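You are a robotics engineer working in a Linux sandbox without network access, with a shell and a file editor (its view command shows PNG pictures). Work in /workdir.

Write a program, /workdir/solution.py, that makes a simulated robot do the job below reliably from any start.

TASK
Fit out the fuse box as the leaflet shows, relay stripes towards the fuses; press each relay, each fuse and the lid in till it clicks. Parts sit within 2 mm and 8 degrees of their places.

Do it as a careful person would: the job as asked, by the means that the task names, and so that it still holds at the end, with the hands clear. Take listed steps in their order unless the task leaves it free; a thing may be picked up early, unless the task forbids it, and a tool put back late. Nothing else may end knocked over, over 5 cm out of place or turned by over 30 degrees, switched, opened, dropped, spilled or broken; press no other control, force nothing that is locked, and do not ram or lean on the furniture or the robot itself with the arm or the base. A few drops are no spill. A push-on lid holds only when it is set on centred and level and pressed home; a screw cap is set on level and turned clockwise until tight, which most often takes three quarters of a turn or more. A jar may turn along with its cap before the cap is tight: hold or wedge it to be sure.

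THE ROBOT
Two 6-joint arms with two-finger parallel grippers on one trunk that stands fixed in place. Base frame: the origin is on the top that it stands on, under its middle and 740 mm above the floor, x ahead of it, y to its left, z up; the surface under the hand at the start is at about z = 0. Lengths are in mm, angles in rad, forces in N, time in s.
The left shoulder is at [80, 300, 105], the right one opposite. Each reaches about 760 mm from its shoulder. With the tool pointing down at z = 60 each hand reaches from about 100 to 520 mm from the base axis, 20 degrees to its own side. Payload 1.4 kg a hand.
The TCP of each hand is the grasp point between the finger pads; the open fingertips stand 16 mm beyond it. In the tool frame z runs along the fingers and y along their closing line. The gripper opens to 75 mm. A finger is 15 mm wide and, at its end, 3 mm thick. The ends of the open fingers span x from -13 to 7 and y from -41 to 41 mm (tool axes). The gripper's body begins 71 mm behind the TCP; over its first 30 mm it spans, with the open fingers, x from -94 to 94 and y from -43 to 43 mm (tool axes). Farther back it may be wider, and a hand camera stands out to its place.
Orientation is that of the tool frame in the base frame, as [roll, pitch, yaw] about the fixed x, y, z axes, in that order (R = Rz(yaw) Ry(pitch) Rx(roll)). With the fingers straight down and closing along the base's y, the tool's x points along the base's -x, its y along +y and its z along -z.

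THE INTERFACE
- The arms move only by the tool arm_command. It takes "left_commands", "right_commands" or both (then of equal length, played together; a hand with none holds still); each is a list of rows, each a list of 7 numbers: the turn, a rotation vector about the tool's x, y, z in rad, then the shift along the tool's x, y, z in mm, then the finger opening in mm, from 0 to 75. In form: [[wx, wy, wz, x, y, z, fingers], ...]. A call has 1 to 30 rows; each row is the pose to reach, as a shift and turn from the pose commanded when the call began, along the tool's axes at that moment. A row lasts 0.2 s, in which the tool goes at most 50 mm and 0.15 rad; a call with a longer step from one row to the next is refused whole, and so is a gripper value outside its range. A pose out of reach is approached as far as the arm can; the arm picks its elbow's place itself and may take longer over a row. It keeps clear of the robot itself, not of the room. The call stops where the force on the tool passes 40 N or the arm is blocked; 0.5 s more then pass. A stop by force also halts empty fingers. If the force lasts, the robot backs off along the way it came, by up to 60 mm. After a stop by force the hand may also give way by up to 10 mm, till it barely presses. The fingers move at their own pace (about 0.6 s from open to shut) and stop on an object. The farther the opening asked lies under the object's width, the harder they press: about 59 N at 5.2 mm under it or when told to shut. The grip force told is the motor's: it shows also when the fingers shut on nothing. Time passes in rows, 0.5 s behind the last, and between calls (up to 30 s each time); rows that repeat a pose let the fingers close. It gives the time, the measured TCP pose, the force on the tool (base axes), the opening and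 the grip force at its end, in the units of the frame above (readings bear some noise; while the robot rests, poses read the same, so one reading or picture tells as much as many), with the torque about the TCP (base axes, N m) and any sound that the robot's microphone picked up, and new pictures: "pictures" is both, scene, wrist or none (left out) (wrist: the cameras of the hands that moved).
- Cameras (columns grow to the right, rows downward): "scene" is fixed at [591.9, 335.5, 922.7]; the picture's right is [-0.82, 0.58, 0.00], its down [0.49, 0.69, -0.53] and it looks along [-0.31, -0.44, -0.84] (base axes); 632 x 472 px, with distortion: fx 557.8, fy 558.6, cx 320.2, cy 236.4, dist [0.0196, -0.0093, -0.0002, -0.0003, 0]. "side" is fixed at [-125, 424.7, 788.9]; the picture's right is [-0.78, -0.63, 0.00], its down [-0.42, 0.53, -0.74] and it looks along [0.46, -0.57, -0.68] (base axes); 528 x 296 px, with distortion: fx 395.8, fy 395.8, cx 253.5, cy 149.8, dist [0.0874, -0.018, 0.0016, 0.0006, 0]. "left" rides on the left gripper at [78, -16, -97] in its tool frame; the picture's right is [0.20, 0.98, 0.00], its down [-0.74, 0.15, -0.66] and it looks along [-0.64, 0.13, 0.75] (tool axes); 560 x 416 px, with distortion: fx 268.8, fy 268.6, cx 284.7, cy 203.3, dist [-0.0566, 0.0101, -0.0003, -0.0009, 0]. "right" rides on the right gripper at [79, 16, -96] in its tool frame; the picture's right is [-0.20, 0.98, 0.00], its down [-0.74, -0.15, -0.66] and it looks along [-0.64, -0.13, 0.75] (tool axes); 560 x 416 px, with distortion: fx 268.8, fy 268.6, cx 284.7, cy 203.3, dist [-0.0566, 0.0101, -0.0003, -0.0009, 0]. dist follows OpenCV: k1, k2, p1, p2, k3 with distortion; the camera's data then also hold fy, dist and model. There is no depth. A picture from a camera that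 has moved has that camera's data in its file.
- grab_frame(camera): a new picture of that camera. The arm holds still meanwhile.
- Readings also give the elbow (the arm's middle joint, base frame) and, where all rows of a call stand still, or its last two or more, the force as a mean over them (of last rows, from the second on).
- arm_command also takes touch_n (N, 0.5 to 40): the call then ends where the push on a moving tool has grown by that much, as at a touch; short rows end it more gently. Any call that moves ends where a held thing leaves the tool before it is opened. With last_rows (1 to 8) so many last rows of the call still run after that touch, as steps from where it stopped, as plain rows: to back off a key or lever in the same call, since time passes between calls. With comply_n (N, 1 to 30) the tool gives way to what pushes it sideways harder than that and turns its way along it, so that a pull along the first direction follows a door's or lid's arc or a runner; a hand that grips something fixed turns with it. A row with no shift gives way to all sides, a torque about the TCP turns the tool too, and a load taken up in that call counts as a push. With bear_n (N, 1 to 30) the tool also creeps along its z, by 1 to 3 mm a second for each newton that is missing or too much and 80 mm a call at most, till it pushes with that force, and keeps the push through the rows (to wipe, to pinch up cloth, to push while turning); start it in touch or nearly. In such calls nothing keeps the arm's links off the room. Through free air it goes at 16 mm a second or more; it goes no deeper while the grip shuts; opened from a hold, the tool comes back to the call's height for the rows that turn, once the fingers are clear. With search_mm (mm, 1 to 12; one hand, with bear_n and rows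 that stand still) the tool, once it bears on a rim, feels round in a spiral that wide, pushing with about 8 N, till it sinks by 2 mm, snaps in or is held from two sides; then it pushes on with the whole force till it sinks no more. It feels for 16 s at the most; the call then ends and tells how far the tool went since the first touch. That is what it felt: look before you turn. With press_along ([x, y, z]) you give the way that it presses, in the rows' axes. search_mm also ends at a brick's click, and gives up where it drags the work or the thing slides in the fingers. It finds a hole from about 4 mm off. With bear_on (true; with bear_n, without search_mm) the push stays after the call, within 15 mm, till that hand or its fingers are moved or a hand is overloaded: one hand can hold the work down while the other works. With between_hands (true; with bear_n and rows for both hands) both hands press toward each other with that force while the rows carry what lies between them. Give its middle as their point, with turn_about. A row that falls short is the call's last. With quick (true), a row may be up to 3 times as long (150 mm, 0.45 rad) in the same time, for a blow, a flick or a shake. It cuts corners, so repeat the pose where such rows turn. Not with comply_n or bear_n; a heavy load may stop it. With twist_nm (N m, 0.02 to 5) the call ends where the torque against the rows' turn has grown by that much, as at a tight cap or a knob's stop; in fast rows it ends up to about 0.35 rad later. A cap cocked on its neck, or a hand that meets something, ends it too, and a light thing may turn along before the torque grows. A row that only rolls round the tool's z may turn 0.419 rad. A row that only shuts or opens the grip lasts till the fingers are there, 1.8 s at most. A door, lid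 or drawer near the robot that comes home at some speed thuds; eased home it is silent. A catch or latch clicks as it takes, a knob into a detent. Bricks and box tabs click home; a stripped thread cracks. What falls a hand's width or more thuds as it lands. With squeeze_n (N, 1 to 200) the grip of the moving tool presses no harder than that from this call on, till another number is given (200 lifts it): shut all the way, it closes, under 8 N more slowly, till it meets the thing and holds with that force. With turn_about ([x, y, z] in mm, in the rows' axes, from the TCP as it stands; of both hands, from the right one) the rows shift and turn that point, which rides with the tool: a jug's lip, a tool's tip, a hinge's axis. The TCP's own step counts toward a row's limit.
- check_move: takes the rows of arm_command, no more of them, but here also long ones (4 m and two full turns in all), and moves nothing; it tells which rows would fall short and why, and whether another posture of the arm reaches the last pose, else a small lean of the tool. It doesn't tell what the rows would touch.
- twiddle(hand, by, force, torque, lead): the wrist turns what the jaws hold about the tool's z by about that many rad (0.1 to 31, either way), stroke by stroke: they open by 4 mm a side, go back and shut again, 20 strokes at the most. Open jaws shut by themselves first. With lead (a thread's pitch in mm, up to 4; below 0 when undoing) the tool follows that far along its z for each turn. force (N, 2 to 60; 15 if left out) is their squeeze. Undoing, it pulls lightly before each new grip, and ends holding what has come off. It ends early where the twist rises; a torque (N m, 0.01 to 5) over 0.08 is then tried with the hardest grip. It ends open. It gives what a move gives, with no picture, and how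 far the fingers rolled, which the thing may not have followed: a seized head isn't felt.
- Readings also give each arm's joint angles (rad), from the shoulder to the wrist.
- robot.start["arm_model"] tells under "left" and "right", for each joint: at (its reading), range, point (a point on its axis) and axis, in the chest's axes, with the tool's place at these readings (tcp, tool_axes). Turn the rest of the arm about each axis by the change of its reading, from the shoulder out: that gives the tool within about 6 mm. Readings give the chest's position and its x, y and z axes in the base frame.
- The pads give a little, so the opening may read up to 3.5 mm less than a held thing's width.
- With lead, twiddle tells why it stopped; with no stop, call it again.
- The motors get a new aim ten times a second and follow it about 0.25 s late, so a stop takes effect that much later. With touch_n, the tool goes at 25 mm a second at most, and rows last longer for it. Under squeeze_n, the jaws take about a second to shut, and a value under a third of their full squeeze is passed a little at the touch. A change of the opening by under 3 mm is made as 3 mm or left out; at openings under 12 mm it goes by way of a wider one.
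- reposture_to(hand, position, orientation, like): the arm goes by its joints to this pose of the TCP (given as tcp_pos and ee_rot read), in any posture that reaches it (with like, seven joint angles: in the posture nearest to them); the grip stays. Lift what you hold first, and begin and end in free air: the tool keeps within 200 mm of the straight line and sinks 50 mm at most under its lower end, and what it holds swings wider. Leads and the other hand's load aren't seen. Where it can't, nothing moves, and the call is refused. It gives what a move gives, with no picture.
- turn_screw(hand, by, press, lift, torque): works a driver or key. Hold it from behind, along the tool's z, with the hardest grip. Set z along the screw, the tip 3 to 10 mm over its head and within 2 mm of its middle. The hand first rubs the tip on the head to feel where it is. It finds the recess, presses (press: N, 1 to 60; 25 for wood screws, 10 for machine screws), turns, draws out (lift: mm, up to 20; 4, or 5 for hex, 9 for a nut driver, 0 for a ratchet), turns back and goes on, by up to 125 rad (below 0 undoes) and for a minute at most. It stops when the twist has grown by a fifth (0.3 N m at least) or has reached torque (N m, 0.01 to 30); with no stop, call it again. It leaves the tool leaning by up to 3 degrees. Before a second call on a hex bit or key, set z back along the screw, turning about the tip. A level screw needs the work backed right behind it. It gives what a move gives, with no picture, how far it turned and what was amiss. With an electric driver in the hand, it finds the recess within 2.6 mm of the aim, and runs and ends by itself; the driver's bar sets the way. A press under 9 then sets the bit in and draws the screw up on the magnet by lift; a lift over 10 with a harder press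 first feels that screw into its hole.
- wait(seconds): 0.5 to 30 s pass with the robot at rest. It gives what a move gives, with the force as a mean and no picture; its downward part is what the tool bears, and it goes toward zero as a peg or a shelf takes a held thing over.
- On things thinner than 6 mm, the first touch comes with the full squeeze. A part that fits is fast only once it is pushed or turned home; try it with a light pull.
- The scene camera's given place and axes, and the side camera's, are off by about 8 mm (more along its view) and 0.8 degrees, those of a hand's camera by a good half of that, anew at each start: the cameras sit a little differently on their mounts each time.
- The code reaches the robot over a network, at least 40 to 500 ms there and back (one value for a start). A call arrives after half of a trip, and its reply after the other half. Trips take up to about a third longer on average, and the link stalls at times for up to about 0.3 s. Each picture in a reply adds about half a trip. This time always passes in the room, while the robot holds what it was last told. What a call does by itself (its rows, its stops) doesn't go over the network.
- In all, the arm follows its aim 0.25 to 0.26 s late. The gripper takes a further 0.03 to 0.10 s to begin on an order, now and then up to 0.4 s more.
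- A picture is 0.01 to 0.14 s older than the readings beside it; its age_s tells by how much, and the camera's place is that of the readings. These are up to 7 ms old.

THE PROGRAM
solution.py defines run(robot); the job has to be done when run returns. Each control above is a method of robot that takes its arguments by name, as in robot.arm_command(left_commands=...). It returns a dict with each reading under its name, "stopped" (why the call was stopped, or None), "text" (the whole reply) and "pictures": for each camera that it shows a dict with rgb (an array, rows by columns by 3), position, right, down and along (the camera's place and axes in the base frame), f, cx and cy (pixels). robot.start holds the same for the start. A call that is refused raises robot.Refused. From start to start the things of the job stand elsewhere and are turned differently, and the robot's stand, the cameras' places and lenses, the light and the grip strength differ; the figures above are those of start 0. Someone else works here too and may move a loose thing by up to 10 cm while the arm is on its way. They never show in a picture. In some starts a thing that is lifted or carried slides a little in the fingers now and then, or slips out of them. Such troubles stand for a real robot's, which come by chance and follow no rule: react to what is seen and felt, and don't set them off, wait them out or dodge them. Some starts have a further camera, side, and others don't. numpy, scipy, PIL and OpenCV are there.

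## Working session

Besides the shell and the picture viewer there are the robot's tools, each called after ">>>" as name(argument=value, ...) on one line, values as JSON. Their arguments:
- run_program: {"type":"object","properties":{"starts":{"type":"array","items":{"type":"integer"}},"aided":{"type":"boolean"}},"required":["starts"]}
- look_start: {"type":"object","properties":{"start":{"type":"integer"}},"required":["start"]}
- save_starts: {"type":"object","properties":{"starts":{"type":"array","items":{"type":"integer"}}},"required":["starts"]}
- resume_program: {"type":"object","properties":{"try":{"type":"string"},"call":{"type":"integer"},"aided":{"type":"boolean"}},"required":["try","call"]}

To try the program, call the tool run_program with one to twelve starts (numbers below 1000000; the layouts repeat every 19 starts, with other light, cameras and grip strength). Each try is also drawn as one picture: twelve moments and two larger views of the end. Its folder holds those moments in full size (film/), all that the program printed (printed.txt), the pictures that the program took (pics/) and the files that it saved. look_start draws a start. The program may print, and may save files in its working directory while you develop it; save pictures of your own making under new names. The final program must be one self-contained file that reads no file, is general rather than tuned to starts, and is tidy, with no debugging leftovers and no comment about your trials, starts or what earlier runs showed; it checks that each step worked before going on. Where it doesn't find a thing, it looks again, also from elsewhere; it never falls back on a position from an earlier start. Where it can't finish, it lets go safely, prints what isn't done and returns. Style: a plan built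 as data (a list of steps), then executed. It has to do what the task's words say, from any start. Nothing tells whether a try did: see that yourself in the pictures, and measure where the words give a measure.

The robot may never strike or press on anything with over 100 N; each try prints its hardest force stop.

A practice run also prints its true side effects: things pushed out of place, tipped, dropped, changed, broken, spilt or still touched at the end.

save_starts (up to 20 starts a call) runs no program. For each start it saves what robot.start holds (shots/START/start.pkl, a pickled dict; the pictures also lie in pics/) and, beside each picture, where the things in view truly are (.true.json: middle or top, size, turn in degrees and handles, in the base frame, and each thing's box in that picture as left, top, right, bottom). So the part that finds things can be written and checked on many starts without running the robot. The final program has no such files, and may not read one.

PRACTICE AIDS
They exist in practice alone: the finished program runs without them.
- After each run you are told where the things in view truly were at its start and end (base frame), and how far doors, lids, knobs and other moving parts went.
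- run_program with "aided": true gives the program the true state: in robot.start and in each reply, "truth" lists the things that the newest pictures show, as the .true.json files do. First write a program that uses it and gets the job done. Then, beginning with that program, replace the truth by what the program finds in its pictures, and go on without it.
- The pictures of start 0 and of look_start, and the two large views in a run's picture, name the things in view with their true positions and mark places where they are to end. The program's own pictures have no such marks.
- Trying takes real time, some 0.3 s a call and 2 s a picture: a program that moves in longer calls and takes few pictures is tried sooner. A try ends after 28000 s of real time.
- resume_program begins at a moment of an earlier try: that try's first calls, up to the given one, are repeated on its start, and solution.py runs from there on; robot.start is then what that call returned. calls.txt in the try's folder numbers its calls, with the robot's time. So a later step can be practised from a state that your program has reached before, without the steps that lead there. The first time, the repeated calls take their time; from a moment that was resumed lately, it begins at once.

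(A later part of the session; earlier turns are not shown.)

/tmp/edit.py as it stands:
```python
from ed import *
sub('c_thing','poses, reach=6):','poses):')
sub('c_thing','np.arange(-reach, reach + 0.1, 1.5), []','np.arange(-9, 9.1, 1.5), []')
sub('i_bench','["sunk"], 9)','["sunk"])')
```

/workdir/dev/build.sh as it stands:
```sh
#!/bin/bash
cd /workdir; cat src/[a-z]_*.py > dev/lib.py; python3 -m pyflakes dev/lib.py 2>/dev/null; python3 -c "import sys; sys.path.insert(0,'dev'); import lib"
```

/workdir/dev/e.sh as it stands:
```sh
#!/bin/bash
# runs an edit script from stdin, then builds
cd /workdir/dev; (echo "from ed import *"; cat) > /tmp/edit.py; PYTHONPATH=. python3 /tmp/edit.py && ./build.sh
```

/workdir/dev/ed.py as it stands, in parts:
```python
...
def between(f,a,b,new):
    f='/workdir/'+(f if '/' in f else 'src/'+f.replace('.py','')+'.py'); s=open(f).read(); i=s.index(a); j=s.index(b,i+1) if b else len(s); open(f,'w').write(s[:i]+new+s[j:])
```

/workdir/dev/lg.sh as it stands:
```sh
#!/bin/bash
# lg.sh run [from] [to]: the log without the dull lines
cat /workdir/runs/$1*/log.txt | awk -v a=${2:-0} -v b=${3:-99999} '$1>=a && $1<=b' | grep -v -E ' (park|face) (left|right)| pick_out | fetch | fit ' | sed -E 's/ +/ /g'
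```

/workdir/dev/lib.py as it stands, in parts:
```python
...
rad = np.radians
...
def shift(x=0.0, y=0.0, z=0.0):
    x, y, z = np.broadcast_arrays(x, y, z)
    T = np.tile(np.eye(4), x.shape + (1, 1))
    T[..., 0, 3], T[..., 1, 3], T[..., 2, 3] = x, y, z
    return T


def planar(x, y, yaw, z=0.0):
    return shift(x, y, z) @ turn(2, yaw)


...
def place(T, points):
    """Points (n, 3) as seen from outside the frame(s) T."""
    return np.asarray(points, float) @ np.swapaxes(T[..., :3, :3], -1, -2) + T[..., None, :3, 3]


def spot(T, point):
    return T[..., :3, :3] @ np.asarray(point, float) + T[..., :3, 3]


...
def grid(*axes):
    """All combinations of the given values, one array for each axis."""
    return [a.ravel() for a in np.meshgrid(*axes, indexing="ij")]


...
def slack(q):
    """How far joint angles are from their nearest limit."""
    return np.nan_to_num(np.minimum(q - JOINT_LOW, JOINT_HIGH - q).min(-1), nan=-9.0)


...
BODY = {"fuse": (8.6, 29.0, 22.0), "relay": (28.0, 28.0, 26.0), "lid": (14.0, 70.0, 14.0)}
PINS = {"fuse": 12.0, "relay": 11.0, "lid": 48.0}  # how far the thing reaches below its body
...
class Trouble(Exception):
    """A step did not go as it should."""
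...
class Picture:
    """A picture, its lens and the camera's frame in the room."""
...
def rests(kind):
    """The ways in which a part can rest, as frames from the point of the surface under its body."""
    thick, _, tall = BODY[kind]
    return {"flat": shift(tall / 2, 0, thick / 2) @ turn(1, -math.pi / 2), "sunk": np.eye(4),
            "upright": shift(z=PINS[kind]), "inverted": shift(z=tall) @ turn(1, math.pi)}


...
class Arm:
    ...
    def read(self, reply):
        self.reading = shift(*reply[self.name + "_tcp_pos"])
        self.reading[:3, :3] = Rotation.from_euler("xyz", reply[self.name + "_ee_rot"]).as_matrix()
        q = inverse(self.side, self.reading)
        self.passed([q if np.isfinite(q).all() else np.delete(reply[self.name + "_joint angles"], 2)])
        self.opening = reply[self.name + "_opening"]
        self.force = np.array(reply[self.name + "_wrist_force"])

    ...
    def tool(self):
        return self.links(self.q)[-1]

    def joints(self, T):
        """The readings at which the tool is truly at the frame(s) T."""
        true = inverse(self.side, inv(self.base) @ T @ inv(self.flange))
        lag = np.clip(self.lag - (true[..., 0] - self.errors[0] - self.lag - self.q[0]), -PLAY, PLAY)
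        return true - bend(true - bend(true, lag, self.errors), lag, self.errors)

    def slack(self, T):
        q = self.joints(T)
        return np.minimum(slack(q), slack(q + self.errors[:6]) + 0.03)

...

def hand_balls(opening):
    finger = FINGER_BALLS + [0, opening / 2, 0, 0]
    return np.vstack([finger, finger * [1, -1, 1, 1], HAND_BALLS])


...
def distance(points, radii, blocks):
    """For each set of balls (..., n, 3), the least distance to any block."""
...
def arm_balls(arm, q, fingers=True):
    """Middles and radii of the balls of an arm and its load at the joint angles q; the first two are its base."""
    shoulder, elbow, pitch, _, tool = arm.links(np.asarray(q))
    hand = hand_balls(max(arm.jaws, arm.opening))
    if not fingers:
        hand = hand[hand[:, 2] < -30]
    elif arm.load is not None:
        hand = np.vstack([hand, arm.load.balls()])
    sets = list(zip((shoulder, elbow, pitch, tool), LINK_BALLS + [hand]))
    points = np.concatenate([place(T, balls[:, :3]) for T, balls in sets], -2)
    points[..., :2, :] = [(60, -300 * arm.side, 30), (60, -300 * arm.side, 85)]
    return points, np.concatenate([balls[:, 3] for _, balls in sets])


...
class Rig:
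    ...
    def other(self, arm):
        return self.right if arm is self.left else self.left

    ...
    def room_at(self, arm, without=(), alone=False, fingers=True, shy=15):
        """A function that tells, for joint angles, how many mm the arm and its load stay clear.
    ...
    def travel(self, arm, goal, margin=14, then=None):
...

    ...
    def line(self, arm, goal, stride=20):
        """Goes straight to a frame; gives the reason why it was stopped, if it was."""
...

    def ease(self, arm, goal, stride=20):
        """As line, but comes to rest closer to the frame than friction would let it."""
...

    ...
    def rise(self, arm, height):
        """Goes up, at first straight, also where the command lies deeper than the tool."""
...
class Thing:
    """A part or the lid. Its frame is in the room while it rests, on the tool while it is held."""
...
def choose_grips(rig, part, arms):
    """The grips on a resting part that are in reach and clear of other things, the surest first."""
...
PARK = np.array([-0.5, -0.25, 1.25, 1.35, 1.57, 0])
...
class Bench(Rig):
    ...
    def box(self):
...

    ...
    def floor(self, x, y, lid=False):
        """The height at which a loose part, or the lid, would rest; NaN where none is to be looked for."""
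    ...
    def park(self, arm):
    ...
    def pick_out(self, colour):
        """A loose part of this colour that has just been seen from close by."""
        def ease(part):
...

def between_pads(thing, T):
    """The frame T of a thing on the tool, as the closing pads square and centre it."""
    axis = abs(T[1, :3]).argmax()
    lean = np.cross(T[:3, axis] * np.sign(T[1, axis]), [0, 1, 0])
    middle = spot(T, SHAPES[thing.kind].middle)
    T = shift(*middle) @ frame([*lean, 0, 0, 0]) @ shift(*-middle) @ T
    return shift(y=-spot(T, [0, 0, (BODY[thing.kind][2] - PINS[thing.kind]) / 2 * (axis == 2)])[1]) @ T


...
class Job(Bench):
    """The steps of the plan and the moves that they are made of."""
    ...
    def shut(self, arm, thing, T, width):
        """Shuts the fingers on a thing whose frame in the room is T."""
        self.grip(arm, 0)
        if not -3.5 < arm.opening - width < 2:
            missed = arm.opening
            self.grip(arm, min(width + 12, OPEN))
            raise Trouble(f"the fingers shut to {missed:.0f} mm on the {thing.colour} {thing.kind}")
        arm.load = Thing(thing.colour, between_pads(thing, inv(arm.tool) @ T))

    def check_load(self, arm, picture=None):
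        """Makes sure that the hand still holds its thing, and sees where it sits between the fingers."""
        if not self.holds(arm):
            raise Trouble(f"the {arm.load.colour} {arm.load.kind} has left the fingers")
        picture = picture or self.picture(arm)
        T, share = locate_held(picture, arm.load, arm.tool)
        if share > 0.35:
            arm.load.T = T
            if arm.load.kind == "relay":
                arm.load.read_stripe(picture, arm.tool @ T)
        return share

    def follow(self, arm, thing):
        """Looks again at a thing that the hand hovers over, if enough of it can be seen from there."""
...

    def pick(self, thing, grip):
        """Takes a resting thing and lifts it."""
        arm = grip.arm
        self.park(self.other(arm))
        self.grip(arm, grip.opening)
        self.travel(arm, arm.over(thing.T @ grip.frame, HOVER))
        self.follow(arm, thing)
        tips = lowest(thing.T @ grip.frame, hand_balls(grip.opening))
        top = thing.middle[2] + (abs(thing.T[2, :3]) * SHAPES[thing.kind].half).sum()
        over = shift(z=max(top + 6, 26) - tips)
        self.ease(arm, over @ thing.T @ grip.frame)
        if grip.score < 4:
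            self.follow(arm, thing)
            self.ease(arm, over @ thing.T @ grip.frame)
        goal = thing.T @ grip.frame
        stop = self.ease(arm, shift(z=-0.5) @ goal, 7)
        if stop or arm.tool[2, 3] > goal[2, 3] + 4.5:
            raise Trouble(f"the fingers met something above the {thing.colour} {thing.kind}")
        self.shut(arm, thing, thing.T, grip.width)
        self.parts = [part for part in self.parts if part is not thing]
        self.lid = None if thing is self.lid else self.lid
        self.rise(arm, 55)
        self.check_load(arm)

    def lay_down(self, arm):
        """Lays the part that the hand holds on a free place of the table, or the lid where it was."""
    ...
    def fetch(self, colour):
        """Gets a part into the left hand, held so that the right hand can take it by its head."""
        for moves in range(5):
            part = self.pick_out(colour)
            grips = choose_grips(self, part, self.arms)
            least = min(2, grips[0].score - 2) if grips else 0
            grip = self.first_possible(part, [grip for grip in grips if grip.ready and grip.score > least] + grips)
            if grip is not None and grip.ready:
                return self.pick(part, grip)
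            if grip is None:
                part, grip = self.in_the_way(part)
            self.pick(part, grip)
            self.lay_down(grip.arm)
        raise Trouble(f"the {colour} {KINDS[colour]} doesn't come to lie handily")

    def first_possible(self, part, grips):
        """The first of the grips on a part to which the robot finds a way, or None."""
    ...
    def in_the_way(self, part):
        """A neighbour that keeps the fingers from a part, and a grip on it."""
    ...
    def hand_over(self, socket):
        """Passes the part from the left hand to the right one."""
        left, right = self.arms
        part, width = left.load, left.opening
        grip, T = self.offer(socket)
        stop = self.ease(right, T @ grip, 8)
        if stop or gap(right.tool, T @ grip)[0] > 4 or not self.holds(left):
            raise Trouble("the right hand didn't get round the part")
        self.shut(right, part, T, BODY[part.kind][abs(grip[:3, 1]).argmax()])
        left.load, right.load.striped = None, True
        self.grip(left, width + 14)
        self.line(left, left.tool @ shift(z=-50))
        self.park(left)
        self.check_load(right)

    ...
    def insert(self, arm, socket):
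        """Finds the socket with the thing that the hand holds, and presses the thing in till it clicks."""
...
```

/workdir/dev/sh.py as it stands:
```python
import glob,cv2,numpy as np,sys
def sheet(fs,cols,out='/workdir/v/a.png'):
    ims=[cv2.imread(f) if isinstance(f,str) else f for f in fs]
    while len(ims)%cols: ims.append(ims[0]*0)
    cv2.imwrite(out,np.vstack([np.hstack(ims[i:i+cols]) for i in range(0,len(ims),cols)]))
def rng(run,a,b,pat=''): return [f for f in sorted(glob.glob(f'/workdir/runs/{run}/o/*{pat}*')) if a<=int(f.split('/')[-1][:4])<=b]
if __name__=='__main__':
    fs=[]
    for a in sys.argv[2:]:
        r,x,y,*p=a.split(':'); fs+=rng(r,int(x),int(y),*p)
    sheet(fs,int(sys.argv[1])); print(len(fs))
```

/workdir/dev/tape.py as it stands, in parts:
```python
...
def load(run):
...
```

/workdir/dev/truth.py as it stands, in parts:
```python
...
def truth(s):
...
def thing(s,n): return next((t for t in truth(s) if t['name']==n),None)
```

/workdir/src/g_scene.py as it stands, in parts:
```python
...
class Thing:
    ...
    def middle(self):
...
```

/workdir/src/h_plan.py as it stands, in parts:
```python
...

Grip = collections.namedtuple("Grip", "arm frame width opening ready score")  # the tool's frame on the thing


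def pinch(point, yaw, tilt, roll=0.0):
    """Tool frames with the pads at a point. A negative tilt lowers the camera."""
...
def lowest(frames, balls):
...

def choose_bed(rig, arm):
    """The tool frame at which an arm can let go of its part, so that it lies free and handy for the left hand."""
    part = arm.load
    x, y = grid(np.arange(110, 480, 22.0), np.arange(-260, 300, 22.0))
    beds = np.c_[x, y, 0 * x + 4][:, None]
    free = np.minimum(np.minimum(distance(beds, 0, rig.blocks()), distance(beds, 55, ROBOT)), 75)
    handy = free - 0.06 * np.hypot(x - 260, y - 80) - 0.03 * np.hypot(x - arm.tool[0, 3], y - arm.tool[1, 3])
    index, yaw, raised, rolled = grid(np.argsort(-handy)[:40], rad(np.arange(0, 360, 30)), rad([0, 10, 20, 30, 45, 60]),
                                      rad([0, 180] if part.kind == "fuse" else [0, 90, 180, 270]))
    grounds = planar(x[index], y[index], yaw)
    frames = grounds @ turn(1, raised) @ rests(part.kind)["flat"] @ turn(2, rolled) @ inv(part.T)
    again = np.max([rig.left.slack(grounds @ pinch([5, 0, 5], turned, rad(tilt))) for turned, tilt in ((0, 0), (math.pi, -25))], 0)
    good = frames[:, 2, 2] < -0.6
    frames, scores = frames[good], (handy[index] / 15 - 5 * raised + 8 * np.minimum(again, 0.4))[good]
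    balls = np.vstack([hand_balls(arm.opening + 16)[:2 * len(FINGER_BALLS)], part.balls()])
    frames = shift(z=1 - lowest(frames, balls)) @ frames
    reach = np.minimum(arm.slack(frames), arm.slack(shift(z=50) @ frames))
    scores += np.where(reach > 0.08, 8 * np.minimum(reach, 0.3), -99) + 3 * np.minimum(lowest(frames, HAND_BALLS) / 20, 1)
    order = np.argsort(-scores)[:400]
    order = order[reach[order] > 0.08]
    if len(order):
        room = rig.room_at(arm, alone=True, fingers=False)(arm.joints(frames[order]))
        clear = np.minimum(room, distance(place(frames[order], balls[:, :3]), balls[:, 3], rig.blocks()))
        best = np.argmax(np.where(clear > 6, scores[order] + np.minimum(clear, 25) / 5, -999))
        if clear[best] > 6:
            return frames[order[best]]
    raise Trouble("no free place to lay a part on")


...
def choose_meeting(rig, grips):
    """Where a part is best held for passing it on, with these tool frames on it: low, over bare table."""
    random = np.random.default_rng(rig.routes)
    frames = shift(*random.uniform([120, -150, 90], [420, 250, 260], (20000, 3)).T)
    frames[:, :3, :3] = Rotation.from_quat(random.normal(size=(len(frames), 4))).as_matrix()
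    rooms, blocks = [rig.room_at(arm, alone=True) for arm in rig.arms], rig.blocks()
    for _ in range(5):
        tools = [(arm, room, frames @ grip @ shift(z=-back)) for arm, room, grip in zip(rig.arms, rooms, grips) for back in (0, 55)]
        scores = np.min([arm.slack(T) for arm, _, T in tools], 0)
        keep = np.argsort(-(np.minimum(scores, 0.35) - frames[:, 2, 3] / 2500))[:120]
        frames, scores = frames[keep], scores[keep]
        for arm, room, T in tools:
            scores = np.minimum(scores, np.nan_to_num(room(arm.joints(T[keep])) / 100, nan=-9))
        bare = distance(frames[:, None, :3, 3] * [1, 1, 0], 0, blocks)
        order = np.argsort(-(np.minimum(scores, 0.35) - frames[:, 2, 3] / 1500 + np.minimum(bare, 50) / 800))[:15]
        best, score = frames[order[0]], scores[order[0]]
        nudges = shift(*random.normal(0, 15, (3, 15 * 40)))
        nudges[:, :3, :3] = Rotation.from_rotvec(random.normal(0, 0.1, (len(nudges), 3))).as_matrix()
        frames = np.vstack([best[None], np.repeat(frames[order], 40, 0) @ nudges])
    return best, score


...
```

View /workdir/v/a.png

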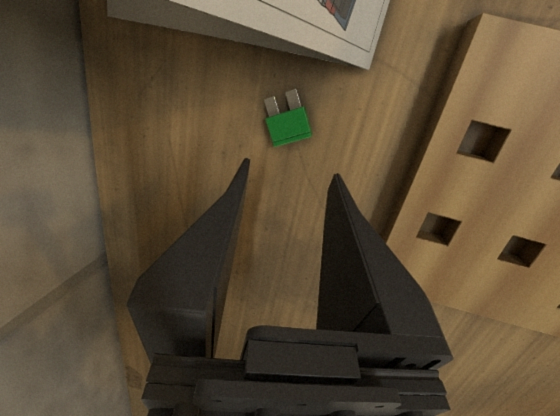

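```bash
cd /workdir; cat dev/truth.py dev/t_reach.py; ls shots/9 shots/9/pics; python3 - <<'E'
import json,glob
f=glob.glob('/workdir/shots/9/pics/*scene.true.json')[0]
d=json.load(open(f)); d=d if isinstance(d,list) else d.get('things',d)
for t in d: print({k:v for k,v in t.items() if k!='box'})
E
```

```text
import json,glob
def truth(s):
    T={}
    for f in glob.glob(f'/workdir/shots/{s%19}/pics/*.true.json'):
        for t in json.load(open(f))['things']: T[(t['name'],tuple(t['centre']))]=t
    return list(T.values())
def thing(s,n): return next((t for t in truth(s) if t['name']==n),None)
import sys; sys.path.insert(0,'/workdir/dev')
from lib import *
import truth
np.set_printoptions(precision=2,suppress=True,linewidth=200)
arm=Arm('right'); arm.q=np.zeros(6)
for s in range(19):
    b=truth.thing(s,'fuse box'); box=planar(*b['centre'][:2],rad(b['yaw']),50)
    out=[]
    for zs,tilts in (((-8,50),[-30,-25,-20,-15,-10,0,10]),((-8,68),[-30,-25,-20,-15,-10,0,10]),((-8,68),range(-40,31,5)),((-8,45),range(-40,31,5))):
      worst=(9,)
      for kind in('fuse','relay'):
        for i,S in enumerate(SOCKETS[kind]):
          for closing in range(1+(kind=='relay')):
            yaw,tilt=grid(rad(np.array([90,270])-90*closing),rad(list(tilts)))
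            g=pinch([0,0,BODY[kind][2]-9],yaw,tilt)
            r=np.min([arm.slack(shift(z=z)@box@S@g) for z in zs],0)
            if r.max()<worst[0]: worst=(round(r.max(),2),kind[0]+str(i),int(round(np.degrees(tilt[r.argmax()]))))
      out.append(worst)
    l=truth.thing(s,'clear lid'); L=planar(*l['centre'][:2],rad(l['yaw']+90),57)
    class R: right=arm
    R.box=box
    yaw, tilt, way = grid(rad([90, 270]), rad(np.arange(-30, 31, 5)), rad([0, 180]))
    grips = pinch([0, 0, 6], yaw, tilt); seats = SOCKETS["lid"][0] @ turn(2, way)
    reach = np.min([arm.slack(shift(z=z) @ T @ grips) for T in (L, box @ seats) for z in (-8, 65)], 0)
    print(s,b['centre'][:2],b['yaw'],*out,'lid',l['centre'],l['yaw'],l['size'][:2],round(reach.max(),2),np.degrees(tilt[reach.argmax()]).round())
shots/9:
pics
start.pkl

shots/9/pics:
000_left.json
000_left.png
000_left.true.json
000_right.json
000_right.png
000_right.true.json
000_scene.json
000_scene.png
000_scene.true.json
000_side.json
000_side.png
000_side.true.json
{'name': 'fuse box', 'centre': [316.0, -101.0, 25.0], 'size': [300.0, 136.0, 50.0], 'yaw': -178.0, 'tilt': 0, 'foot_top_z': [0.0, 50.0]}
{'name': 'red fuse', 'centre': [142.0, 222.0, 4.0], 'size': [9.0, 29.0, 34.0], 'yaw': 68.0, 'tilt': 88, 'foot_top_z': [-1.0, 9.0]}
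{'name': 'yellow fuse', 'centre': [331.0, 27.0, 4.0], 'size': [9.0, 29.0, 34.0], 'yaw': -6.0, 'tilt': 88, 'foot_top_z': [-1.0, 9.0]}
{'name': 'green fuse', 'centre': [571.0, 125.0, 4.0], 'size': [9.0, 29.0, 34.0], 'yaw': -61.0, 'tilt': 88, 'foot_top_z': [-1.0, 9.0]}
{'name': 'blue fuse', 'centre': [408.0, 18.0, 4.0], 'size': [9.0, 29.0, 34.0], 'yaw': 6.0, 'tilt': 88, 'foot_top_z': [-1.0, 9.0]}
{'name': 'yellow fuse', 'centre': [112.0, -34.0, 4.0], 'size': [9.0, 29.0, 34.0], 'yaw': -128.0, 'tilt': 88, 'foot_top_z': [-1.0, 9.0]}
{'name': 'orange fuse', 'centre': [324.0, 162.0, 24.0], 'size': [9.0, 29.0, 34.0], 'yaw': 90.0, 'tilt': 0, 'foot_top_z': [7.0, 42.0]}
{'name': 'green fuse', 'centre': [324.0, 117.0, 24.0], 'size': [9.0, 29.0, 34.0], 'yaw': 90.0, 'tilt': 0, 'foot_top_z': [7.0, 42.0]}
{'name': 'red fuse', 'centre': [524.0, 285.0, 4.0], 'size': [9.0, 29.0, 34.0], 'yaw': -119.0, 'tilt': 88, 'foot_top_z': [-1.0, 9.0]}
{'name': 'grey relay', 'centre': [387.0, 172.0, 28.0], 'size': [28.0, 28.0, 37.0], 'yaw': 90.0, 'tilt': 0, 'foot_top_z': [9.0, 46.0]}
{'name': 'white relay', 'centre': [387.0, 108.0, 28.0], 'size': [28.0, 28.0, 37.0], 'yaw': 90.0, 'tilt': 0, 'foot_top_z': [9.0, 46.0]}
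{'name': 'grey relay', 'centre': [171.0, 68.0, 14.0], 'size': [28.0, 28.0, 37.0], 'yaw': 44.0, 'tilt': 90, 'foot_top_z': [0.0, 28.0]}
{'name': 'teal relay', 'centre': [292.0, 23.0, 14.0], 'size': [28.0, 28.0, 37.0], 'yaw': -87.0, 'tilt': 90, 'foot_top_z': [0.0, 28.0]}
{'name': 'clear lid', 'centre': [320.0, -457.0, 40.0], 'size': [270.0, 120.0, 62.0], 'yaw': -51.0, 'tilt': 0, 'foot_top_z': [9.0, 71.0]}
{'name': 'fuse and relay board', 'centre': [354.0, 140.0, 10.0], 'size': [190.0, 245.0, 20.0], 'yaw': -90.0, 'tilt': 0, 'foot_top_z': [0.0, 20.0]}
{'name': 'lid board', 'centre': [320.0, -453.0, 5.0], 'size': [150.0, 290.0, 9.0], 'yaw': -92.0, 'tilt': 0, 'foot_top_z': [0.0, 9.0]}
```

```bash
cd /workdir; python3 - <<'E'
import cv2,numpy as np,glob,os
ims=[]
for s in (9,3,12,15):
    im=cv2.imread(f'shots/{s}/pics/000_scene.png'); ims.append(cv2.resize(im,(632,472)))
cv2.imwrite('v/a.png',np.vstack([np.hstack(ims[:2]),np.hstack(ims[2:])]))
E
```

```text
(no output)
```

View /workdir/v/a.png

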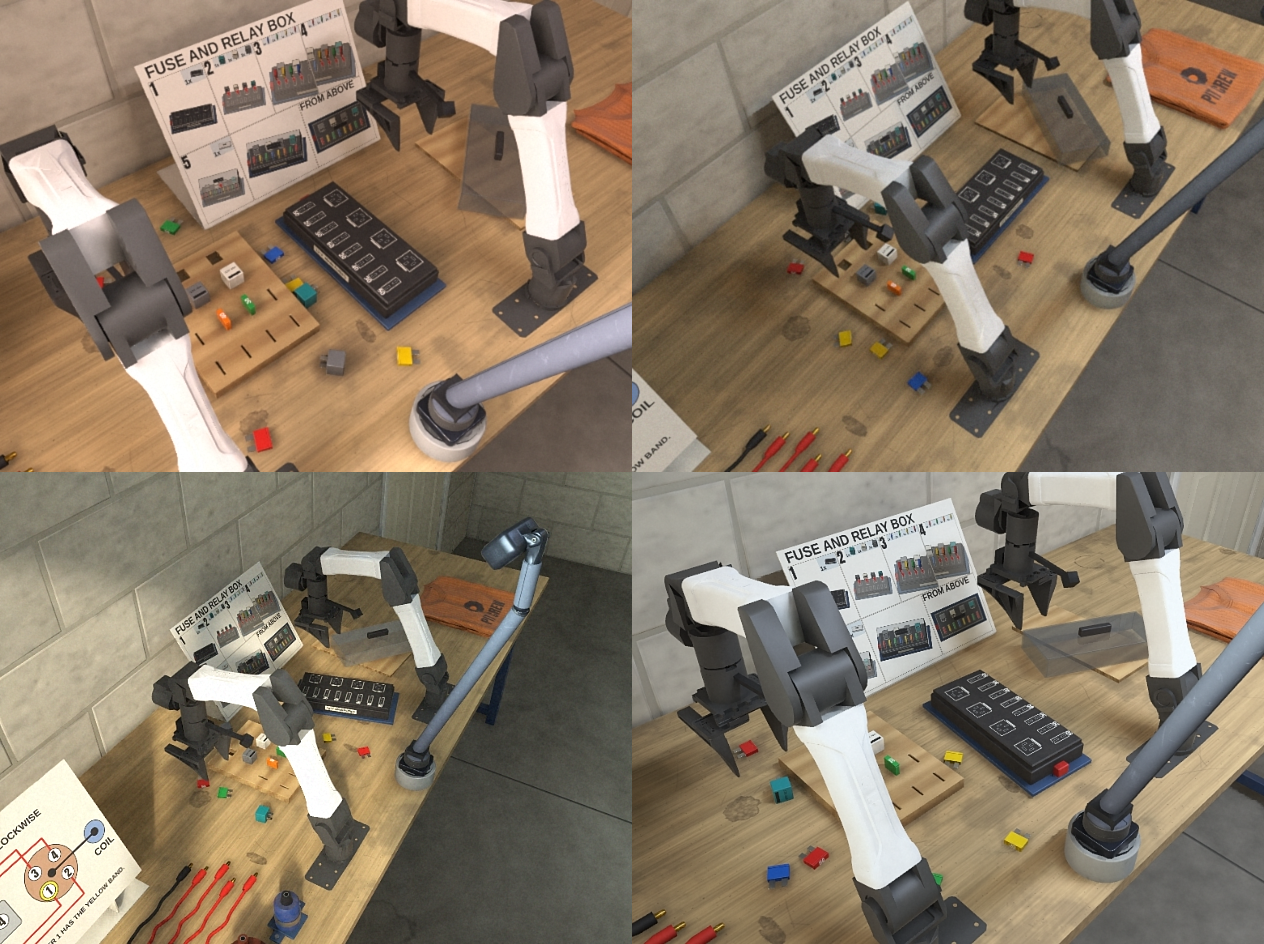

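```bash
cd /workdir; cat > dev/t_grips.py <<'E'
import sys,pickle,glob; sys.path.insert(0,'/workdir/dev')
from lib import *
import truth,json
np.set_printoptions(precision=0,suppress=True,linewidth=200)
class R: 
    start=None
def world(s):
    R.start=pickle.load(open(f'/workdir/shots/{s}/start.pkl','rb')); job=Job(R); job.surveyed=True
    for a in job.arms: a.q=PARK.copy()
    T=truth.truth(s); b=truth.thing(s,'fuse box'); job.boxes=[planar(*b['centre'][:2],rad(b['yaw']),50)]
    h=truth.thing(s,'fuse and relay board'); job.holder=planar(*h['centre'][:2],rad(h['yaw']+90))
    l=truth.thing(s,'clear lid'); job.lid=Thing('black',planar(*l['centre'][:2],rad(l['yaw']+90),57))
    # the leaflet from the scene picture
    st=R.start['pictures']; pics=[Picture(st[k]) for k in st if k in('scene','side')]
    job.leaflet=LEAF.get(s)
    for t in T:
        c,k=(t['name'].split()+[''])[:2]
        if k not in('fuse','relay') or t['name'].count(' ')>1: continue
        C=np.array(t['centre'],float)
        if t['tilt']<20: F=planar(*C[:2],rad(t['yaw']-90*0),20)
        else:
            F=planar(*C[:2],rad(t['yaw']))@rests(k)['flat']; F=shift(*(C-spot(F,[0,0,(BODY[k][2]-PINS[k])/2]))*[1,1,0])@F
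        if t['tilt']<20 and k=='fuse': F=planar(*C[:2],rad(t['yaw']),20)
        job.parts.append(Thing(c,F))
    return job
LEAF={}
for f in sorted(glob.glob('/workdir/runs/03*/d/*state1.pkl')):
    LEAF[int(f.split('/')[-3].split('start')[1])%19]=pickle.load(open(f,'rb'))[2].leaflet
if __name__=='__main__':
  for s in range(19):
    job=world(s); out=[]
    if s in LEAF: print('   leaflet',LEAF[s][:2,3],'box',job.box[:2,3],'holder',job.holder[:2,3])
    else: job.leaflet=planar(526,job.box[1,3]-25,0)
    for p in job.parts:
        g=choose_grips(job,p,job.arms)
        if not g or g[0].score<3: out.append('%s %s %s n%d s%.1f'%(p.colour,p.middle,g[0].arm.name if g else '',len(g),g[0].score if g else -9))
    print(s,len(job.parts),out)
E
python3 dev/t_grips.py
```

```text
Traceback (most recent call last):
  File "/workdir/dev/t_grips.py", line 31, in <module>
    job=world(s); out=[]
  File "/workdir/dev/t_grips.py", line 11, in world
    h=truth.thing(s,'fuse and relay board'); job.holder=planar(*h['centre'][:2],rad(h['yaw']+90))
                                                                ~^^^^^^^^^^
TypeError: 'NoneType' object is not subscriptable
```

```bash
cd /workdir; python3 - <<'E'
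import sys; sys.path.insert(0,'dev'); import truth,collections
for s in range(19): print(s,[(t['name'],[int(c) for c in t['centre'][:2]],int(t['yaw'])) for t in truth.truth(s) if not any(k in t['name'].split()[-1] for k in('fuse','relay','lid'))])
E
```

```text
0 [('fuse box', [310, -190], -90), ('lid board', [356, -443], -90), ('black plug', [327, 467], 0)]
1 [('fuse box', [356, -124], -174), ('lid board', [306, -383], -102), ('fuse and relay board', [355, 140], -90), ('red plug', [257, 472], 0)]
2 [('fuse box', [329, -57], -19), ('fuse and relay board', [354, 240], -90), ('lid board', [344, -327], -100)]
3 [('fuse box', [310, -40], -90), ('fuse and relay board', [354, 240], -90), ('lid board', [348, -324], -90)]
4 [('fuse box', [310, -90], -90), ('lid board', [362, -392], -90), ('fuse and relay board', [355, 190], -90)]
5 [('fuse box', [214, -206], 81), ('fuse box leaflet', [563, -148], -85), ('lid board', [309, -470], -86)]
6 [('fuse box', [225, -87], 10), ('lid board', [303, -327], -68), ('fuse and relay board', [304, 190], -90)]
7 [('fuse box', [280, -140], 18), ('lid board', [362, -375], -91), ('fuse and relay board', [354, 140], -90)]
8 [('fuse box', [271, -108], 173), ('lid board', [317, -387], -87), ('fuse and relay board', [354, 140], -90)]
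9 [('fuse box', [316, -101], -178), ('fuse and relay board', [354, 140], -90), ('lid board', [320, -453], -92)]
10 [('fuse box', [310, -140], -90), ('lid board', [330, -427], -80), ('fuse and relay board', [354, 140], -90)]
11 [('fuse box', [308, -114], -27), ('lid board', [354, -424], -80), ('fuse and relay board', [354, 140], -90)]
12 [('fuse box', [288, -168], -163), ('lid board', [360, -424], -94), ('fuse and relay board', [354, 140], -90)]
13 [('fuse box', [341, -75], -90), ('fuse and relay board', [354, 190], -90), ('lid board', [346, -413], -74)]
14 [('fuse box', [336, -155], 14), ('lid board', [312, -390], -98), ('fuse and relay board', [344, 138], -91)]
15 [('fuse box', [281, -98], -6), ('fuse and relay board', [354, 140], -90), ('lid board', [377, -462], -91)]
16 [('fuse box', [260, -40], -90), ('fuse and relay board', [304, 240], -90), ('lid board', [271, -337], -95)]
17 [('fuse box', [347, -121], -163), ('lid board', [345, -362], -95), ('fuse and relay board', [355, 190], -90)]
18 [('fuse box', [270, -60], -40), ('lid board', [355, -308], -88), ('fuse and relay board', [354, 240], -90)]
```

```bash
cd /workdir; python3 - <<'E'
import re
s=open('dev/t_grips.py').read()
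s=s.replace("job.holder=planar(*h['centre'][:2],rad(h['yaw']+90))","job.holder=planar(*h['centre'][:2],rad(h['yaw']+90)) if h else HOLD[s]")
s=s.replace("LEAF={}","LEAF={};HOLD={}").replace("=pickle.load(open(f,'rb'))[2].leaflet","=(j:=pickle.load(open(f,'rb'))[2]).leaflet; HOLD[int(f.split('/')[-3].split('start')[1])%19]=j.holder")
open('dev/t_grips.py','w').write(s)
E
python3 dev/t_grips.py
```

```text
   leaflet [ 526. -190.] box [ 310. -190.] holder [354.  90.]
0 12 ['green [500.  66.   4.] left n12 s0.7', 'teal [277. 200.  14.] left n43 s-0.0']
   leaflet [ 532. -164.] box [ 356. -124.] holder [355. 140.]
1 11 ['red [125. 229.   4.] right n3 s0.2', 'green [535.  85.   4.] left n6 s1.3']
   leaflet [536. -40.] box [329. -57.] holder [354. 240.]
2 12 ['yellow [201. 270.   4.] left n58 s3.0', 'teal [451. 356.  14.] left n180 s2.6']
   leaflet [536. -44.] box [310. -40.] holder [354. 240.]
3 12 ['blue [176. 379.   4.] left n60 s1.2']
   leaflet [520. -88.] box [310. -90.] holder [355. 190.]
4 12 ['green [102.  23.   4.] left n84 s1.1', 'red [498.  70.   4.] left n12 s1.8', 'grey [173. 289.  14.] left n66 s2.9']
   leaflet [ 466. -158.] box [ 214. -206.] holder [304.  90.]
5 12 ['yellow [220. 198.   4.]  n0 s-9.0']
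   leaflet [484. -92.] box [225. -87.] holder [304. 190.]
6 12 []
   leaflet [ 536. -140.] box [ 280. -140.] holder [354. 140.]
7 12 ['red [585. 124.   4.]  n0 s-9.0']
   leaflet [ 526. -136.] box [ 271. -108.] holder [354. 140.]
8 12 ['blue [469. -64.   4.] right n15 s1.0']
   leaflet [ 526. -128.] box [ 316. -101.] holder [354. 140.]
9 12 ['yellow [325.  28.   4.]  n0 s-9.0', 'green [568. 130.   4.]  n0 s-9.0', 'yellow [116. -29.   4.] right n45 s2.3']
10 12 ['yellow [ 80. -10.   4.] right n24 s0.1', 'teal [448. 258.  14.] left n1 s-1.4']
11 12 []
12 12 []
13 12 ['yellow [152. 288.   4.] left n9 s1.6']
14 12 []
15 12 []
16 12 []
17 12 []
18 12 []
```

```bash
cd /workdir; for x in "21 fingers.met" "26 get.round" "27 shut.to" "28 yellow.fuse.is.no"; do set -- $x; echo "--- $1"; dev/lg.sh 032_start$1 | grep -v 'no place' | grep -B7 -A6 "$2" | cut -c1-175; done
```

```text
--- 21
 349 705.4 === STEP 4 relay 4, teal
 349 705.4 inspect <teal [449.9 356.5 14. ] z[-0.8 -0.6 0. ] fit0.71>
 354 713.7 -> <teal [450.6 355.1 14. ] z[-0.8 -0.6 0. ] fit0.71>
 354 713.7 -> <teal [450.6 355.1 14. ] z[-0.8 -0.6 0. ] fit0.71>
 355 715.8 pick <teal [450.6 355.1 14. ] z[-0.8 -0.6 0. ] fit0.71> <grip left w28 o33 ready1 s1.6>
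 357 718.8 follow moved [ 0.7 0. -0. -0. 1.1 -0.6] <teal [450.6 356.2 14. ] z[-0.8 -0.6 0. ] fit0.71> true teal relay [456. 359. 14.]
 359 722.8 follow moved [-0.4 -0. -0. 0. 0.3 0. ] <teal [450.3 356.5 14. ] z[-0.8 -0.6 -0. ] fit0.71> true teal relay [456. 359. 14.]
 361 730.6 TROUBLE the fingers met something above the teal relay
 361 730.6 recover
 363 733.3 inspect <teal [450.3 356.5 14. ] z[-0.8 -0.6 -0. ] fit0.71>
 365 735.6 -> <teal [449.8 357.3 14. ] z[-0.8 -0.6 0. ] fit0.53>
 365 735.6 -> <teal [449.8 357.3 14. ] z[-0.8 -0.6 0. ] fit0.53>
 366 738.0 pick <teal [449.8 357.3 14. ] z[-0.8 -0.6 0. ] fit0.53> <grip left w28 o37 ready1 s3.0>
 368 739.8 follow moved [-0.8 0. -0. -0. -2. 0. ] <teal [450.9 355.8 14. ] z[-0.8 -0.6 0. ] fit0.53> true teal relay [455. 359. 14.]
--- 26
 754 1613.1 shut left <red [198.2 -18.4 4.3] z[-0.9 -0.5 0. ] fit0.74> [ 23.6 -87.7 23.6 207.7 -12.9 4.3] 29.00
 757 1616.7 held red moved [ 0. 0. -0. -0.4 -0.1 -0.3] share 0.68 at [199. -18.3 58.5] true red fuse [205. -15. 58.]
 757 1616.7 hand_over [ 0. 0. 0. 108.5 -27. 0. ]
 757 1616.7 offer [ 0. 0. 0. 108.5 -27. 0. ]
 760 1622.3 held red moved [ 0. 0. -0. 0. -0. 0.] share 0.57 at [439.2 262.2 61.3] true red fuse [438. 267. 56.]
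 764 1629.4 offered moved [-0. -0. -0. 3. -1.3 -1.3] share 0.56 
 764 1629.4 -> ([-119.3 119.3 15.7 -0. -3.6 24.5] [ 42.3 41.3 -71.5 437.6 270.4 51.7])
 765 1634.2 TROUBLE the right hand didn't get round the part
 765 1634.2 recover
 766 1635.8 lay_down left
 773 1650.6 inspect <red [175.2 -19.8 4.3] z[-0.9 -0.5 0. ] fit1.00>
 775 1653.0 -> <red [177. -18.1 4.3] z[-0.9 -0.5 0. ] fit0.97>
 775 1653.0 -> <red [177. -18.1 4.3] z[-0.9 -0.5 0. ] fit0.97>
 777 1654.8 pick <red [177. -18.1 4.3] z[-0.9 -0.5 0. ] fit0.97> <grip left w29 o43 ready1 s7.0>
--- 27
 481 1016.9 === STEP 8 fuse 4, blue
 481 1016.9 inspect <blue [468.8 -64.4 4.3] z[-0.9 -0.5 -0. ] fit1.00>
 485 1025.7 -> <blue [467.6 -64.9 4.3] z[-0.9 -0.5 -0. ] fit1.00>
 485 1025.7 -> <blue [467.6 -64.9 4.3] z[-0.9 -0.5 -0. ] fit1.00>
 489 1032.3 pick <blue [467.6 -64.9 4.3] z[-0.9 -0.5 -0. ] fit1.00> <grip right w34 o48 ready0 s4.0>
 492 1038.0 follow moved [-0. 0. 0. -0. 1.5 -1.8] <blue [468.5 -62.8 4.3] z[-0.9 -0.5 -0. ] fit1.00> true blue fuse [474. -61. 4.]
 494 1046.2 shut right <blue [468.5 -62.8 4.3] z[-0.9 -0.5 -0. ] fit1.00> [ 22. -88. 22. 478.2 -57.6 4.3] 34.00
 496 1048.5 TROUBLE the fingers shut to 21 mm on the blue fuse
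 496 1048.5 recover
 497 1050.3 inspect <blue [468.5 -62.8 4.3] z[-0.9 -0.5 -0. ] fit1.00>
 501 1060.1 -> <blue [474.2 -62.5 4.3] z[-0.9 -0.5 -0. ] fit0.90>
 501 1060.1 -> <blue [474.2 -62.5 4.3] z[-0.9 -0.5 -0. ] fit0.90>
 505 1066.5 pick <blue [474.2 -62.5 4.3] z[-0.9 -0.5 -0. ] fit0.90> <grip right w34 o48 ready0 s3.9>
 508 1072.4 follow moved [ 0. -0. 0. -0. 2.5 -1.2] <blue [474.1 -59.8 4.3] z[-0.9 -0.5 -0. ] fit0.90> true blue fuse [479. -58. 4.]
--- 28
 438 958.4 held yellow moved [ 0. 0. 0. -0.4 -0.1 -0.3] share 0.69 at [114.5 -30.4 59. ] true yellow fuse [110. -35. 58.]
 438 958.4 lay_down right
 443 967.1 inspect <yellow [176.6 27.4 4.3] z[0.9 0.5 0. ] fit1.00>
 448 976.7 -> <yellow [175.4 26.5 4.3] z[0.9 0.5 0. ] fit1.00>
 448 976.7 -> <yellow [175.4 26.5 4.3] z[0.9 0.5 0. ] fit1.00>
 450 978.6 pick <yellow [175.4 26.5 4.3] z[0.9 0.5 0. ] fit1.00> <grip left w29 o43 ready1 s6.7>
 453 985.1 follow moved [-0. -0. -0. 0. 0. 0.] <yellow [175.4 26.5 4.3] z[0.9 0.5 0. ] fit1.00> true yellow fuse [225. 14. 4.]
 453 985.1 TROUBLE the yellow fuse is no longer where it was
 453 985.1 recover
 453 985.1 inspect <yellow [175.4 26.5 4.3] z[0.9 0.5 0. ] fit1.00>
 459 997.7 inspect <yellow [231.4 18.3 4.3] z[0.9 0.5 0. ] fit0.99>
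 461 1001.0 -> <yellow [229.4 16.4 4.3] z[ 0.9 0.5 -0. ] fit1.00>
 461 1001.0 -> <yellow [229.4 16.4 4.3] z[ 0.9 0.5 -0. ] fit1.00>
 462 1001.0 pick <yellow [229.4 16.4 4.3] z[ 0.9 0.5 -0. ] fit1.00> <grip left w29 o43 ready1 s5.3>
```

```bash
cd /workdir; cat > /tmp/a.py <<'E'
import sys; sys.path.insert(0,'/workdir/dev')
from lib import *
import pickle,glob
np.set_printoptions(precision=2,suppress=True,linewidth=200)
tp=open('/workdir/runs/032_start26/tape.pkl','rb')
while True:
    n,name,kw,r=pickle.load(tp)
    if 762<=n<=766 and name=='arm_command': print(n,r['right_tcp_pos'],r.get('right_joint angles'),r['right_wrist_force'],r['left_wrist_force'],r['left_tcp_pos'],r['left_opening'],r['right_opening'],r.get('stopped'), np.array(kw.get('right_commands',[0]))[-1])
    if n>766: break
E
python3 /tmp/a.py; python3 dev/sh.py 3 032_start26:757:765
```

```text
762 [418.6, 211.2, 121.9] [0.78, 0.782, 0.0, 1.201, 0.152, 1.086, 1.023] [0.6, -0.3, 0.4] [-1.5, -1.1, -0.5] [436.5, 273.9, 69.0] 28.2 24.0 None [ -1.22   0.71  -0.02 301.87 621.15  15.65  23.6 ]
763 [420.9, 229.9, 110.4] [0.801, 0.862, 0.0, 1.11, 0.152, 1.096, 1.035] [-3.3, -3.9, -0.7] [-0.7, -0.5, 0.4] [436.5, 273.9, 69.0] 28.2 24.0 None [-0.   -0.    0.    0.55 -0.66 22.8  23.6 ]
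765 [426.9, 258.0, 91.3] [0.827, 1.007, 0.0, 0.916, 0.194, 1.119, 1.052] [1.8, 2.4, 1.0] [-0.7, -0.8, 1.1] [436.6, 273.9, 69.0] 28.2 24.0 None [-0.    0.    0.    2.56 -4.23 32.34 23.6 ]
766 [420.7, 220.0, 109.3] [0.789, 0.833, 0.0, 1.155, 0.152, 1.093, 1.031] [4.3, 3.9, 0.0] [-0.7, -1.4, 0.6] [436.6, 273.9, 69.0] 28.2 24.0 None [  0.    -0.    -0.01  -4.24   4.52 -46.51  23.6 ]
3
```

View /workdir/v/a.png

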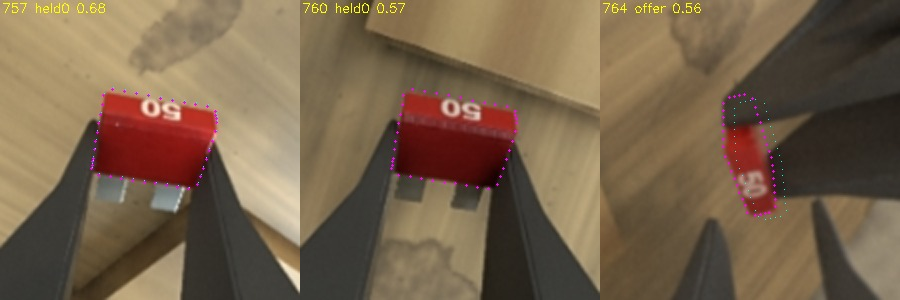

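```bash
cd /workdir; dev/e.sh <<'E'
sub('j_job','''            if arm.load.kind == "relay":
                arm.load.read_stripe''','''            if not arm.load.striped:
                arm.load.read_stripe''')
sub('j_job','''def between_pads(thing, T):''','''def between_pads(thing, T, width):''')
sub('j_job','''[0, 0, (BODY[thing.kind][2] - PINS[thing.kind]) / 2 * (axis == 2)])[1]) @ T''','''[0, 0, (BODY[thing.kind][2] - width / 2) * (axis == 2)])[1]) @ T''')
sub('j_job','''        self.grip(arm, 0)
        if not -3.5 < arm.opening - width < 2:
''','''        self.grip(arm, 0)
        tall = BODY[thing.kind][2]
        if width == tall + PINS[thing.kind] and arm.opening < tall + 2:  # a finger has passed over the pins
            width = tall
        if not -3.5 < arm.opening - width < 2:
''')
sub('j_job','between_pads(thing, inv(arm.tool) @ T))','between_pads(thing, inv(arm.tool) @ T, width))')
between('j_job','    def pick(self','        self.shut(arm, thing, thing.T, grip.width)','''    def reach_for(self, thing, grip):
        """Brings the fingers down to a resting thing."""
        arm = grip.arm
        self.park(self.other(arm))
        self.grip(arm, grip.opening)
        self.travel(arm, arm.over(thing.T @ grip.frame, HOVER))
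        self.follow(arm, thing)
        tips = lowest(thing.T @ grip.frame, finger_pair(grip.opening))
        top = thing.middle[2] + (abs(thing.T[2, :3]) * SHAPES[thing.kind].half).sum()
        over = shift(z=max(top + 6, 26) - tips)
        self.ease(arm, over @ thing.T @ grip.frame)
        if grip.score < 4:
            self.follow(arm, thing)
            self.ease(arm, over @ thing.T @ grip.frame)
        goal = thing.T @ grip.frame
        stop = self.ease(arm, shift(z=-0.5) @ goal, 7)
        if stop or arm.tool[2, 3] > goal[2, 3] + 4.5:
            raise Trouble(f"the fingers met something above the {thing.colour} {thing.kind}")

    def nudge(self, part, grip):
        """Pushes a lying part out into the open with the shut fingers."""
        arm = grip.arm
        self.reach_for(part, grip)
        start = part.T @ grip.frame
        if not self.line(arm, shift(*(NUDGE + STANDOFF) * grip.way) @ start, 6):
            self.line(arm, shift(*NUDGE * grip.way) @ start, 6)
            part.T = shift(*NUDGE * grip.way) @ part.T
        self.rise(arm, 50)

    def pick(self, thing, grip):
        """Takes a resting thing and lifts it."""
        arm = grip.arm
        self.reach_for(thing, grip)
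''')
between('j_job','        for moves in range(5):','        raise Trouble(f"the {colour} {KINDS[colour]} doesn','''        for moves in range(7):
            part = self.pick_out(colour)
            grips = choose_grips(self, part, self.arms)
            least = min(2, grips[0].score - 2) if grips else 0
            grip = self.first_possible(part, [grip for grip in grips if grip.ready and grip.score > least] + grips)
            if grip is None or grip.score < 1.5 and moves < 2:
                grip = self.first_possible(part, choose_nudges(self, part)) or grip
            if grip is None:
                part, grip = self.in_the_way(part)
            if grip.way is not None:
                self.nudge(part, grip)
                continue
            self.pick(part, grip)
            if grip.ready and part.colour == colour:
                return
            self.lay_down(grip.arm)
''')
sub('j_job','''        stop = self.ease(right, T @ grip, 8)
''','''        stop = self.ease(right, T @ grip, 8)
        miss = right.tool[:3, 3] - (T @ grip)[:3, 3]
        if not stop and 2.5 < np.linalg.norm(miss) < 8:
            stop = self.ease(right, shift(*-0.7 * miss) @ T @ grip, 8)
''')
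sub('e_room','''def hand_balls(opening):
    finger = FINGER_BALLS + [0, opening / 2, 0, 0]
    return np.vstack([finger, finger * [1, -1, 1, 1], HAND_BALLS])
''','''def finger_pair(opening):
    finger = FINGER_BALLS + [0, opening / 2, 0, 0]
    return np.vstack([finger, finger * [1, -1, 1, 1]])
''')
sub('e_room','hand = hand_balls(max(arm.jaws, arm.opening))','hand = np.vstack([finger_pair(max(arm.jaws, arm.opening)), HAND_BALLS])')
import re
s=open('/workdir/src/h_plan.py').read()
s=re.sub(r'hand_balls\(([^()]*)\)\[:(2 \* )?len\(FINGER_BALLS\)\]',r'finger_pair(\1)',s)
open('/workdir/src/h_plan.py','w').write(s)
sub('h_plan','''Grip = collections.namedtuple("Grip", "arm frame width opening ready score")  # the tool's frame on the thing
''','''# The tool's frame on a thing. A `ready` grip allows a handover; one with a `way` is for pushing that way.
Grip = collections.namedtuple("Grip", "arm frame width opening ready score way", defaults=[None])
NUDGE, STANDOFF = 35.0, 8.0  # how far a part is pushed, and from how far behind it
''')
sub('h_plan','''def choose_bed(''','''def choose_nudges(rig, part):
    """Places from which shut fingers can push a lying part out into the open, the best first."""
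    if abs(part.T[2, 2]) > 0.7:
        return []
    blocks, fingers, balls, found = rig.blocks((part,)) + ROBOT, finger_pair(0), part.balls()
    points, radii = place(part.T, balls[:, :3]), balls[:, 3]
    yaw, tilt, roll = grid(rad(np.arange(0, 360, 30)), rad(np.arange(-40, 31, 14)), rad(np.arange(-30, 31, 15)))
    tools = pinch(part.middle, yaw, tilt, roll)
    tools = shift(z=part.middle[2] - BODY[part.kind][0] / 2 + 1.5 - lowest(tools, fingers)) @ tools
    for angle in rad(np.arange(0, 360, 15)):
        way = np.array([math.cos(angle), math.sin(angle), 0])
        free = distance(points + np.linspace(0, NUDGE, 5)[:, None, None] * way, radii, blocks)
        if free.min() < min(free[0], 3) - 1 or not rig.floor(*(part.middle + 1.5 * NUDGE * way)[:2, None])[0] < part.middle[2]:
            continue
        starts = shift(*-way * (((part.middle - points) @ way + radii).max() + STANDOFF)) @ tools
        ends = shift(*way * (NUDGE + STANDOFF)) @ starts
        gain = min(free[-1], 30) / 4 - 0.04 * np.linalg.norm(part.middle + NUDGE * way - HANDY)
        for arm in rig.arms:
            own = np.flatnonzero(np.min([arm.slack(T) for T in (starts, ends, shift(z=50) @ starts)], 0) > 0.1)
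            if not len(own):
                continue
            room = rig.room_at(arm, alone=True, fingers=False, shy=10)(arm.joints(np.array([starts[own], ends[own]]))).min(0)
            clear = np.min([distance(place(T[own], fingers[:, :3]), fingers[:, 3], near)
                            for T, near in ((starts, blocks + part.blocks()), (ends, blocks))] + [room / 2], 0)
            scores = np.minimum(clear, 6) + gain - np.hypot(tilt, roll)[own]
            found += [(scores[k], Grip(arm, inv(part.T) @ starts[own[k]], 0, 0, False, clear[k], way))
                      for k in np.argsort(-scores)[:3] if clear[k] > 2]
    return [grip for _, grip in sorted(found, key=lambda each: -each[0])]


def choose_bed(''')
sub('h_plan','np.hypot(x - 260, y - 80)','np.hypot(x - HANDY[0], y - HANDY[1])')
sub('h_plan','NUDGE, STANDOFF =','HANDY = np.array([260, 80, 0])  # where the left hand takes things best\nNUDGE, STANDOFF =')
sub('h_plan','''        order = np.argsort(-(np.minimum(scores, 0.35) - frames[:, 2, 3] / 1500 + np.minimum(bare, 50) / 800))[:15]
''','''        stretch = np.maximum(np.hypot(frames[:, 0, 3] - 60, abs(frames[:, 1, 3]) + 300) - 480, 0)
        order = np.argsort(-(np.minimum(scores, 0.35) - (frames[:, 2, 3] + stretch) / 1500 + np.minimum(bare, 50) / 800))[:15]
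''')
E
grep -n "hand_balls" src/*; sed -n 1,25p src/g_scene.py | grep -n -A6 "def blocks"; grep -n "blocks()" src/*.py | cut -c1-150
```

```text
23:    def blocks(self):
24-        thick, wide, tall = BODY[self.kind]
25-        x, y = {"fuse": (1, 12.5), "relay": (10, 10), "lid": (60, 135)}[self.kind]
src/g_scene.py:30:        return block_balls(self.blocks(), 12 if self.kind == "lid" else 5)
src/h_plan.py:86:                            for T, near in ((starts, blocks + part.blocks()), (ends, blocks))] + [room / 2], 0)
src/h_plan.py:98:    free = np.minimum(np.minimum(distance(beds, 0, rig.blocks()), distance(beds, 55, ROBOT)), 75)
src/h_plan.py:115:        clear = np.minimum(room, distance(place(frames[order], balls[:, :3]), balls[:, 3], rig.blocks()))
src/h_plan.py:143:    rooms, blocks = [rig.room_at(arm, alone=True) for arm in rig.arms], rig.blocks()
src/i_bench.py:51:            blocks += [(self.box @ T, half) for part in self.seated for T, half in part.blocks()[:1 + (part.kind == "lid")]]
src/i_bench.py:55:        return [b for thing in self.parts + [self.lid] if thing is not None and thing not in without for b in thing.blocks()]
src/i_bench.py:81:        bodies = [(box @ T, half) for part in self.seated for T, half in part.blocks()[:1]]
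src/i_bench.py:83:                   for T, half in arm.load.blocks()[:1 + (arm.load.kind != "lid")]]
```

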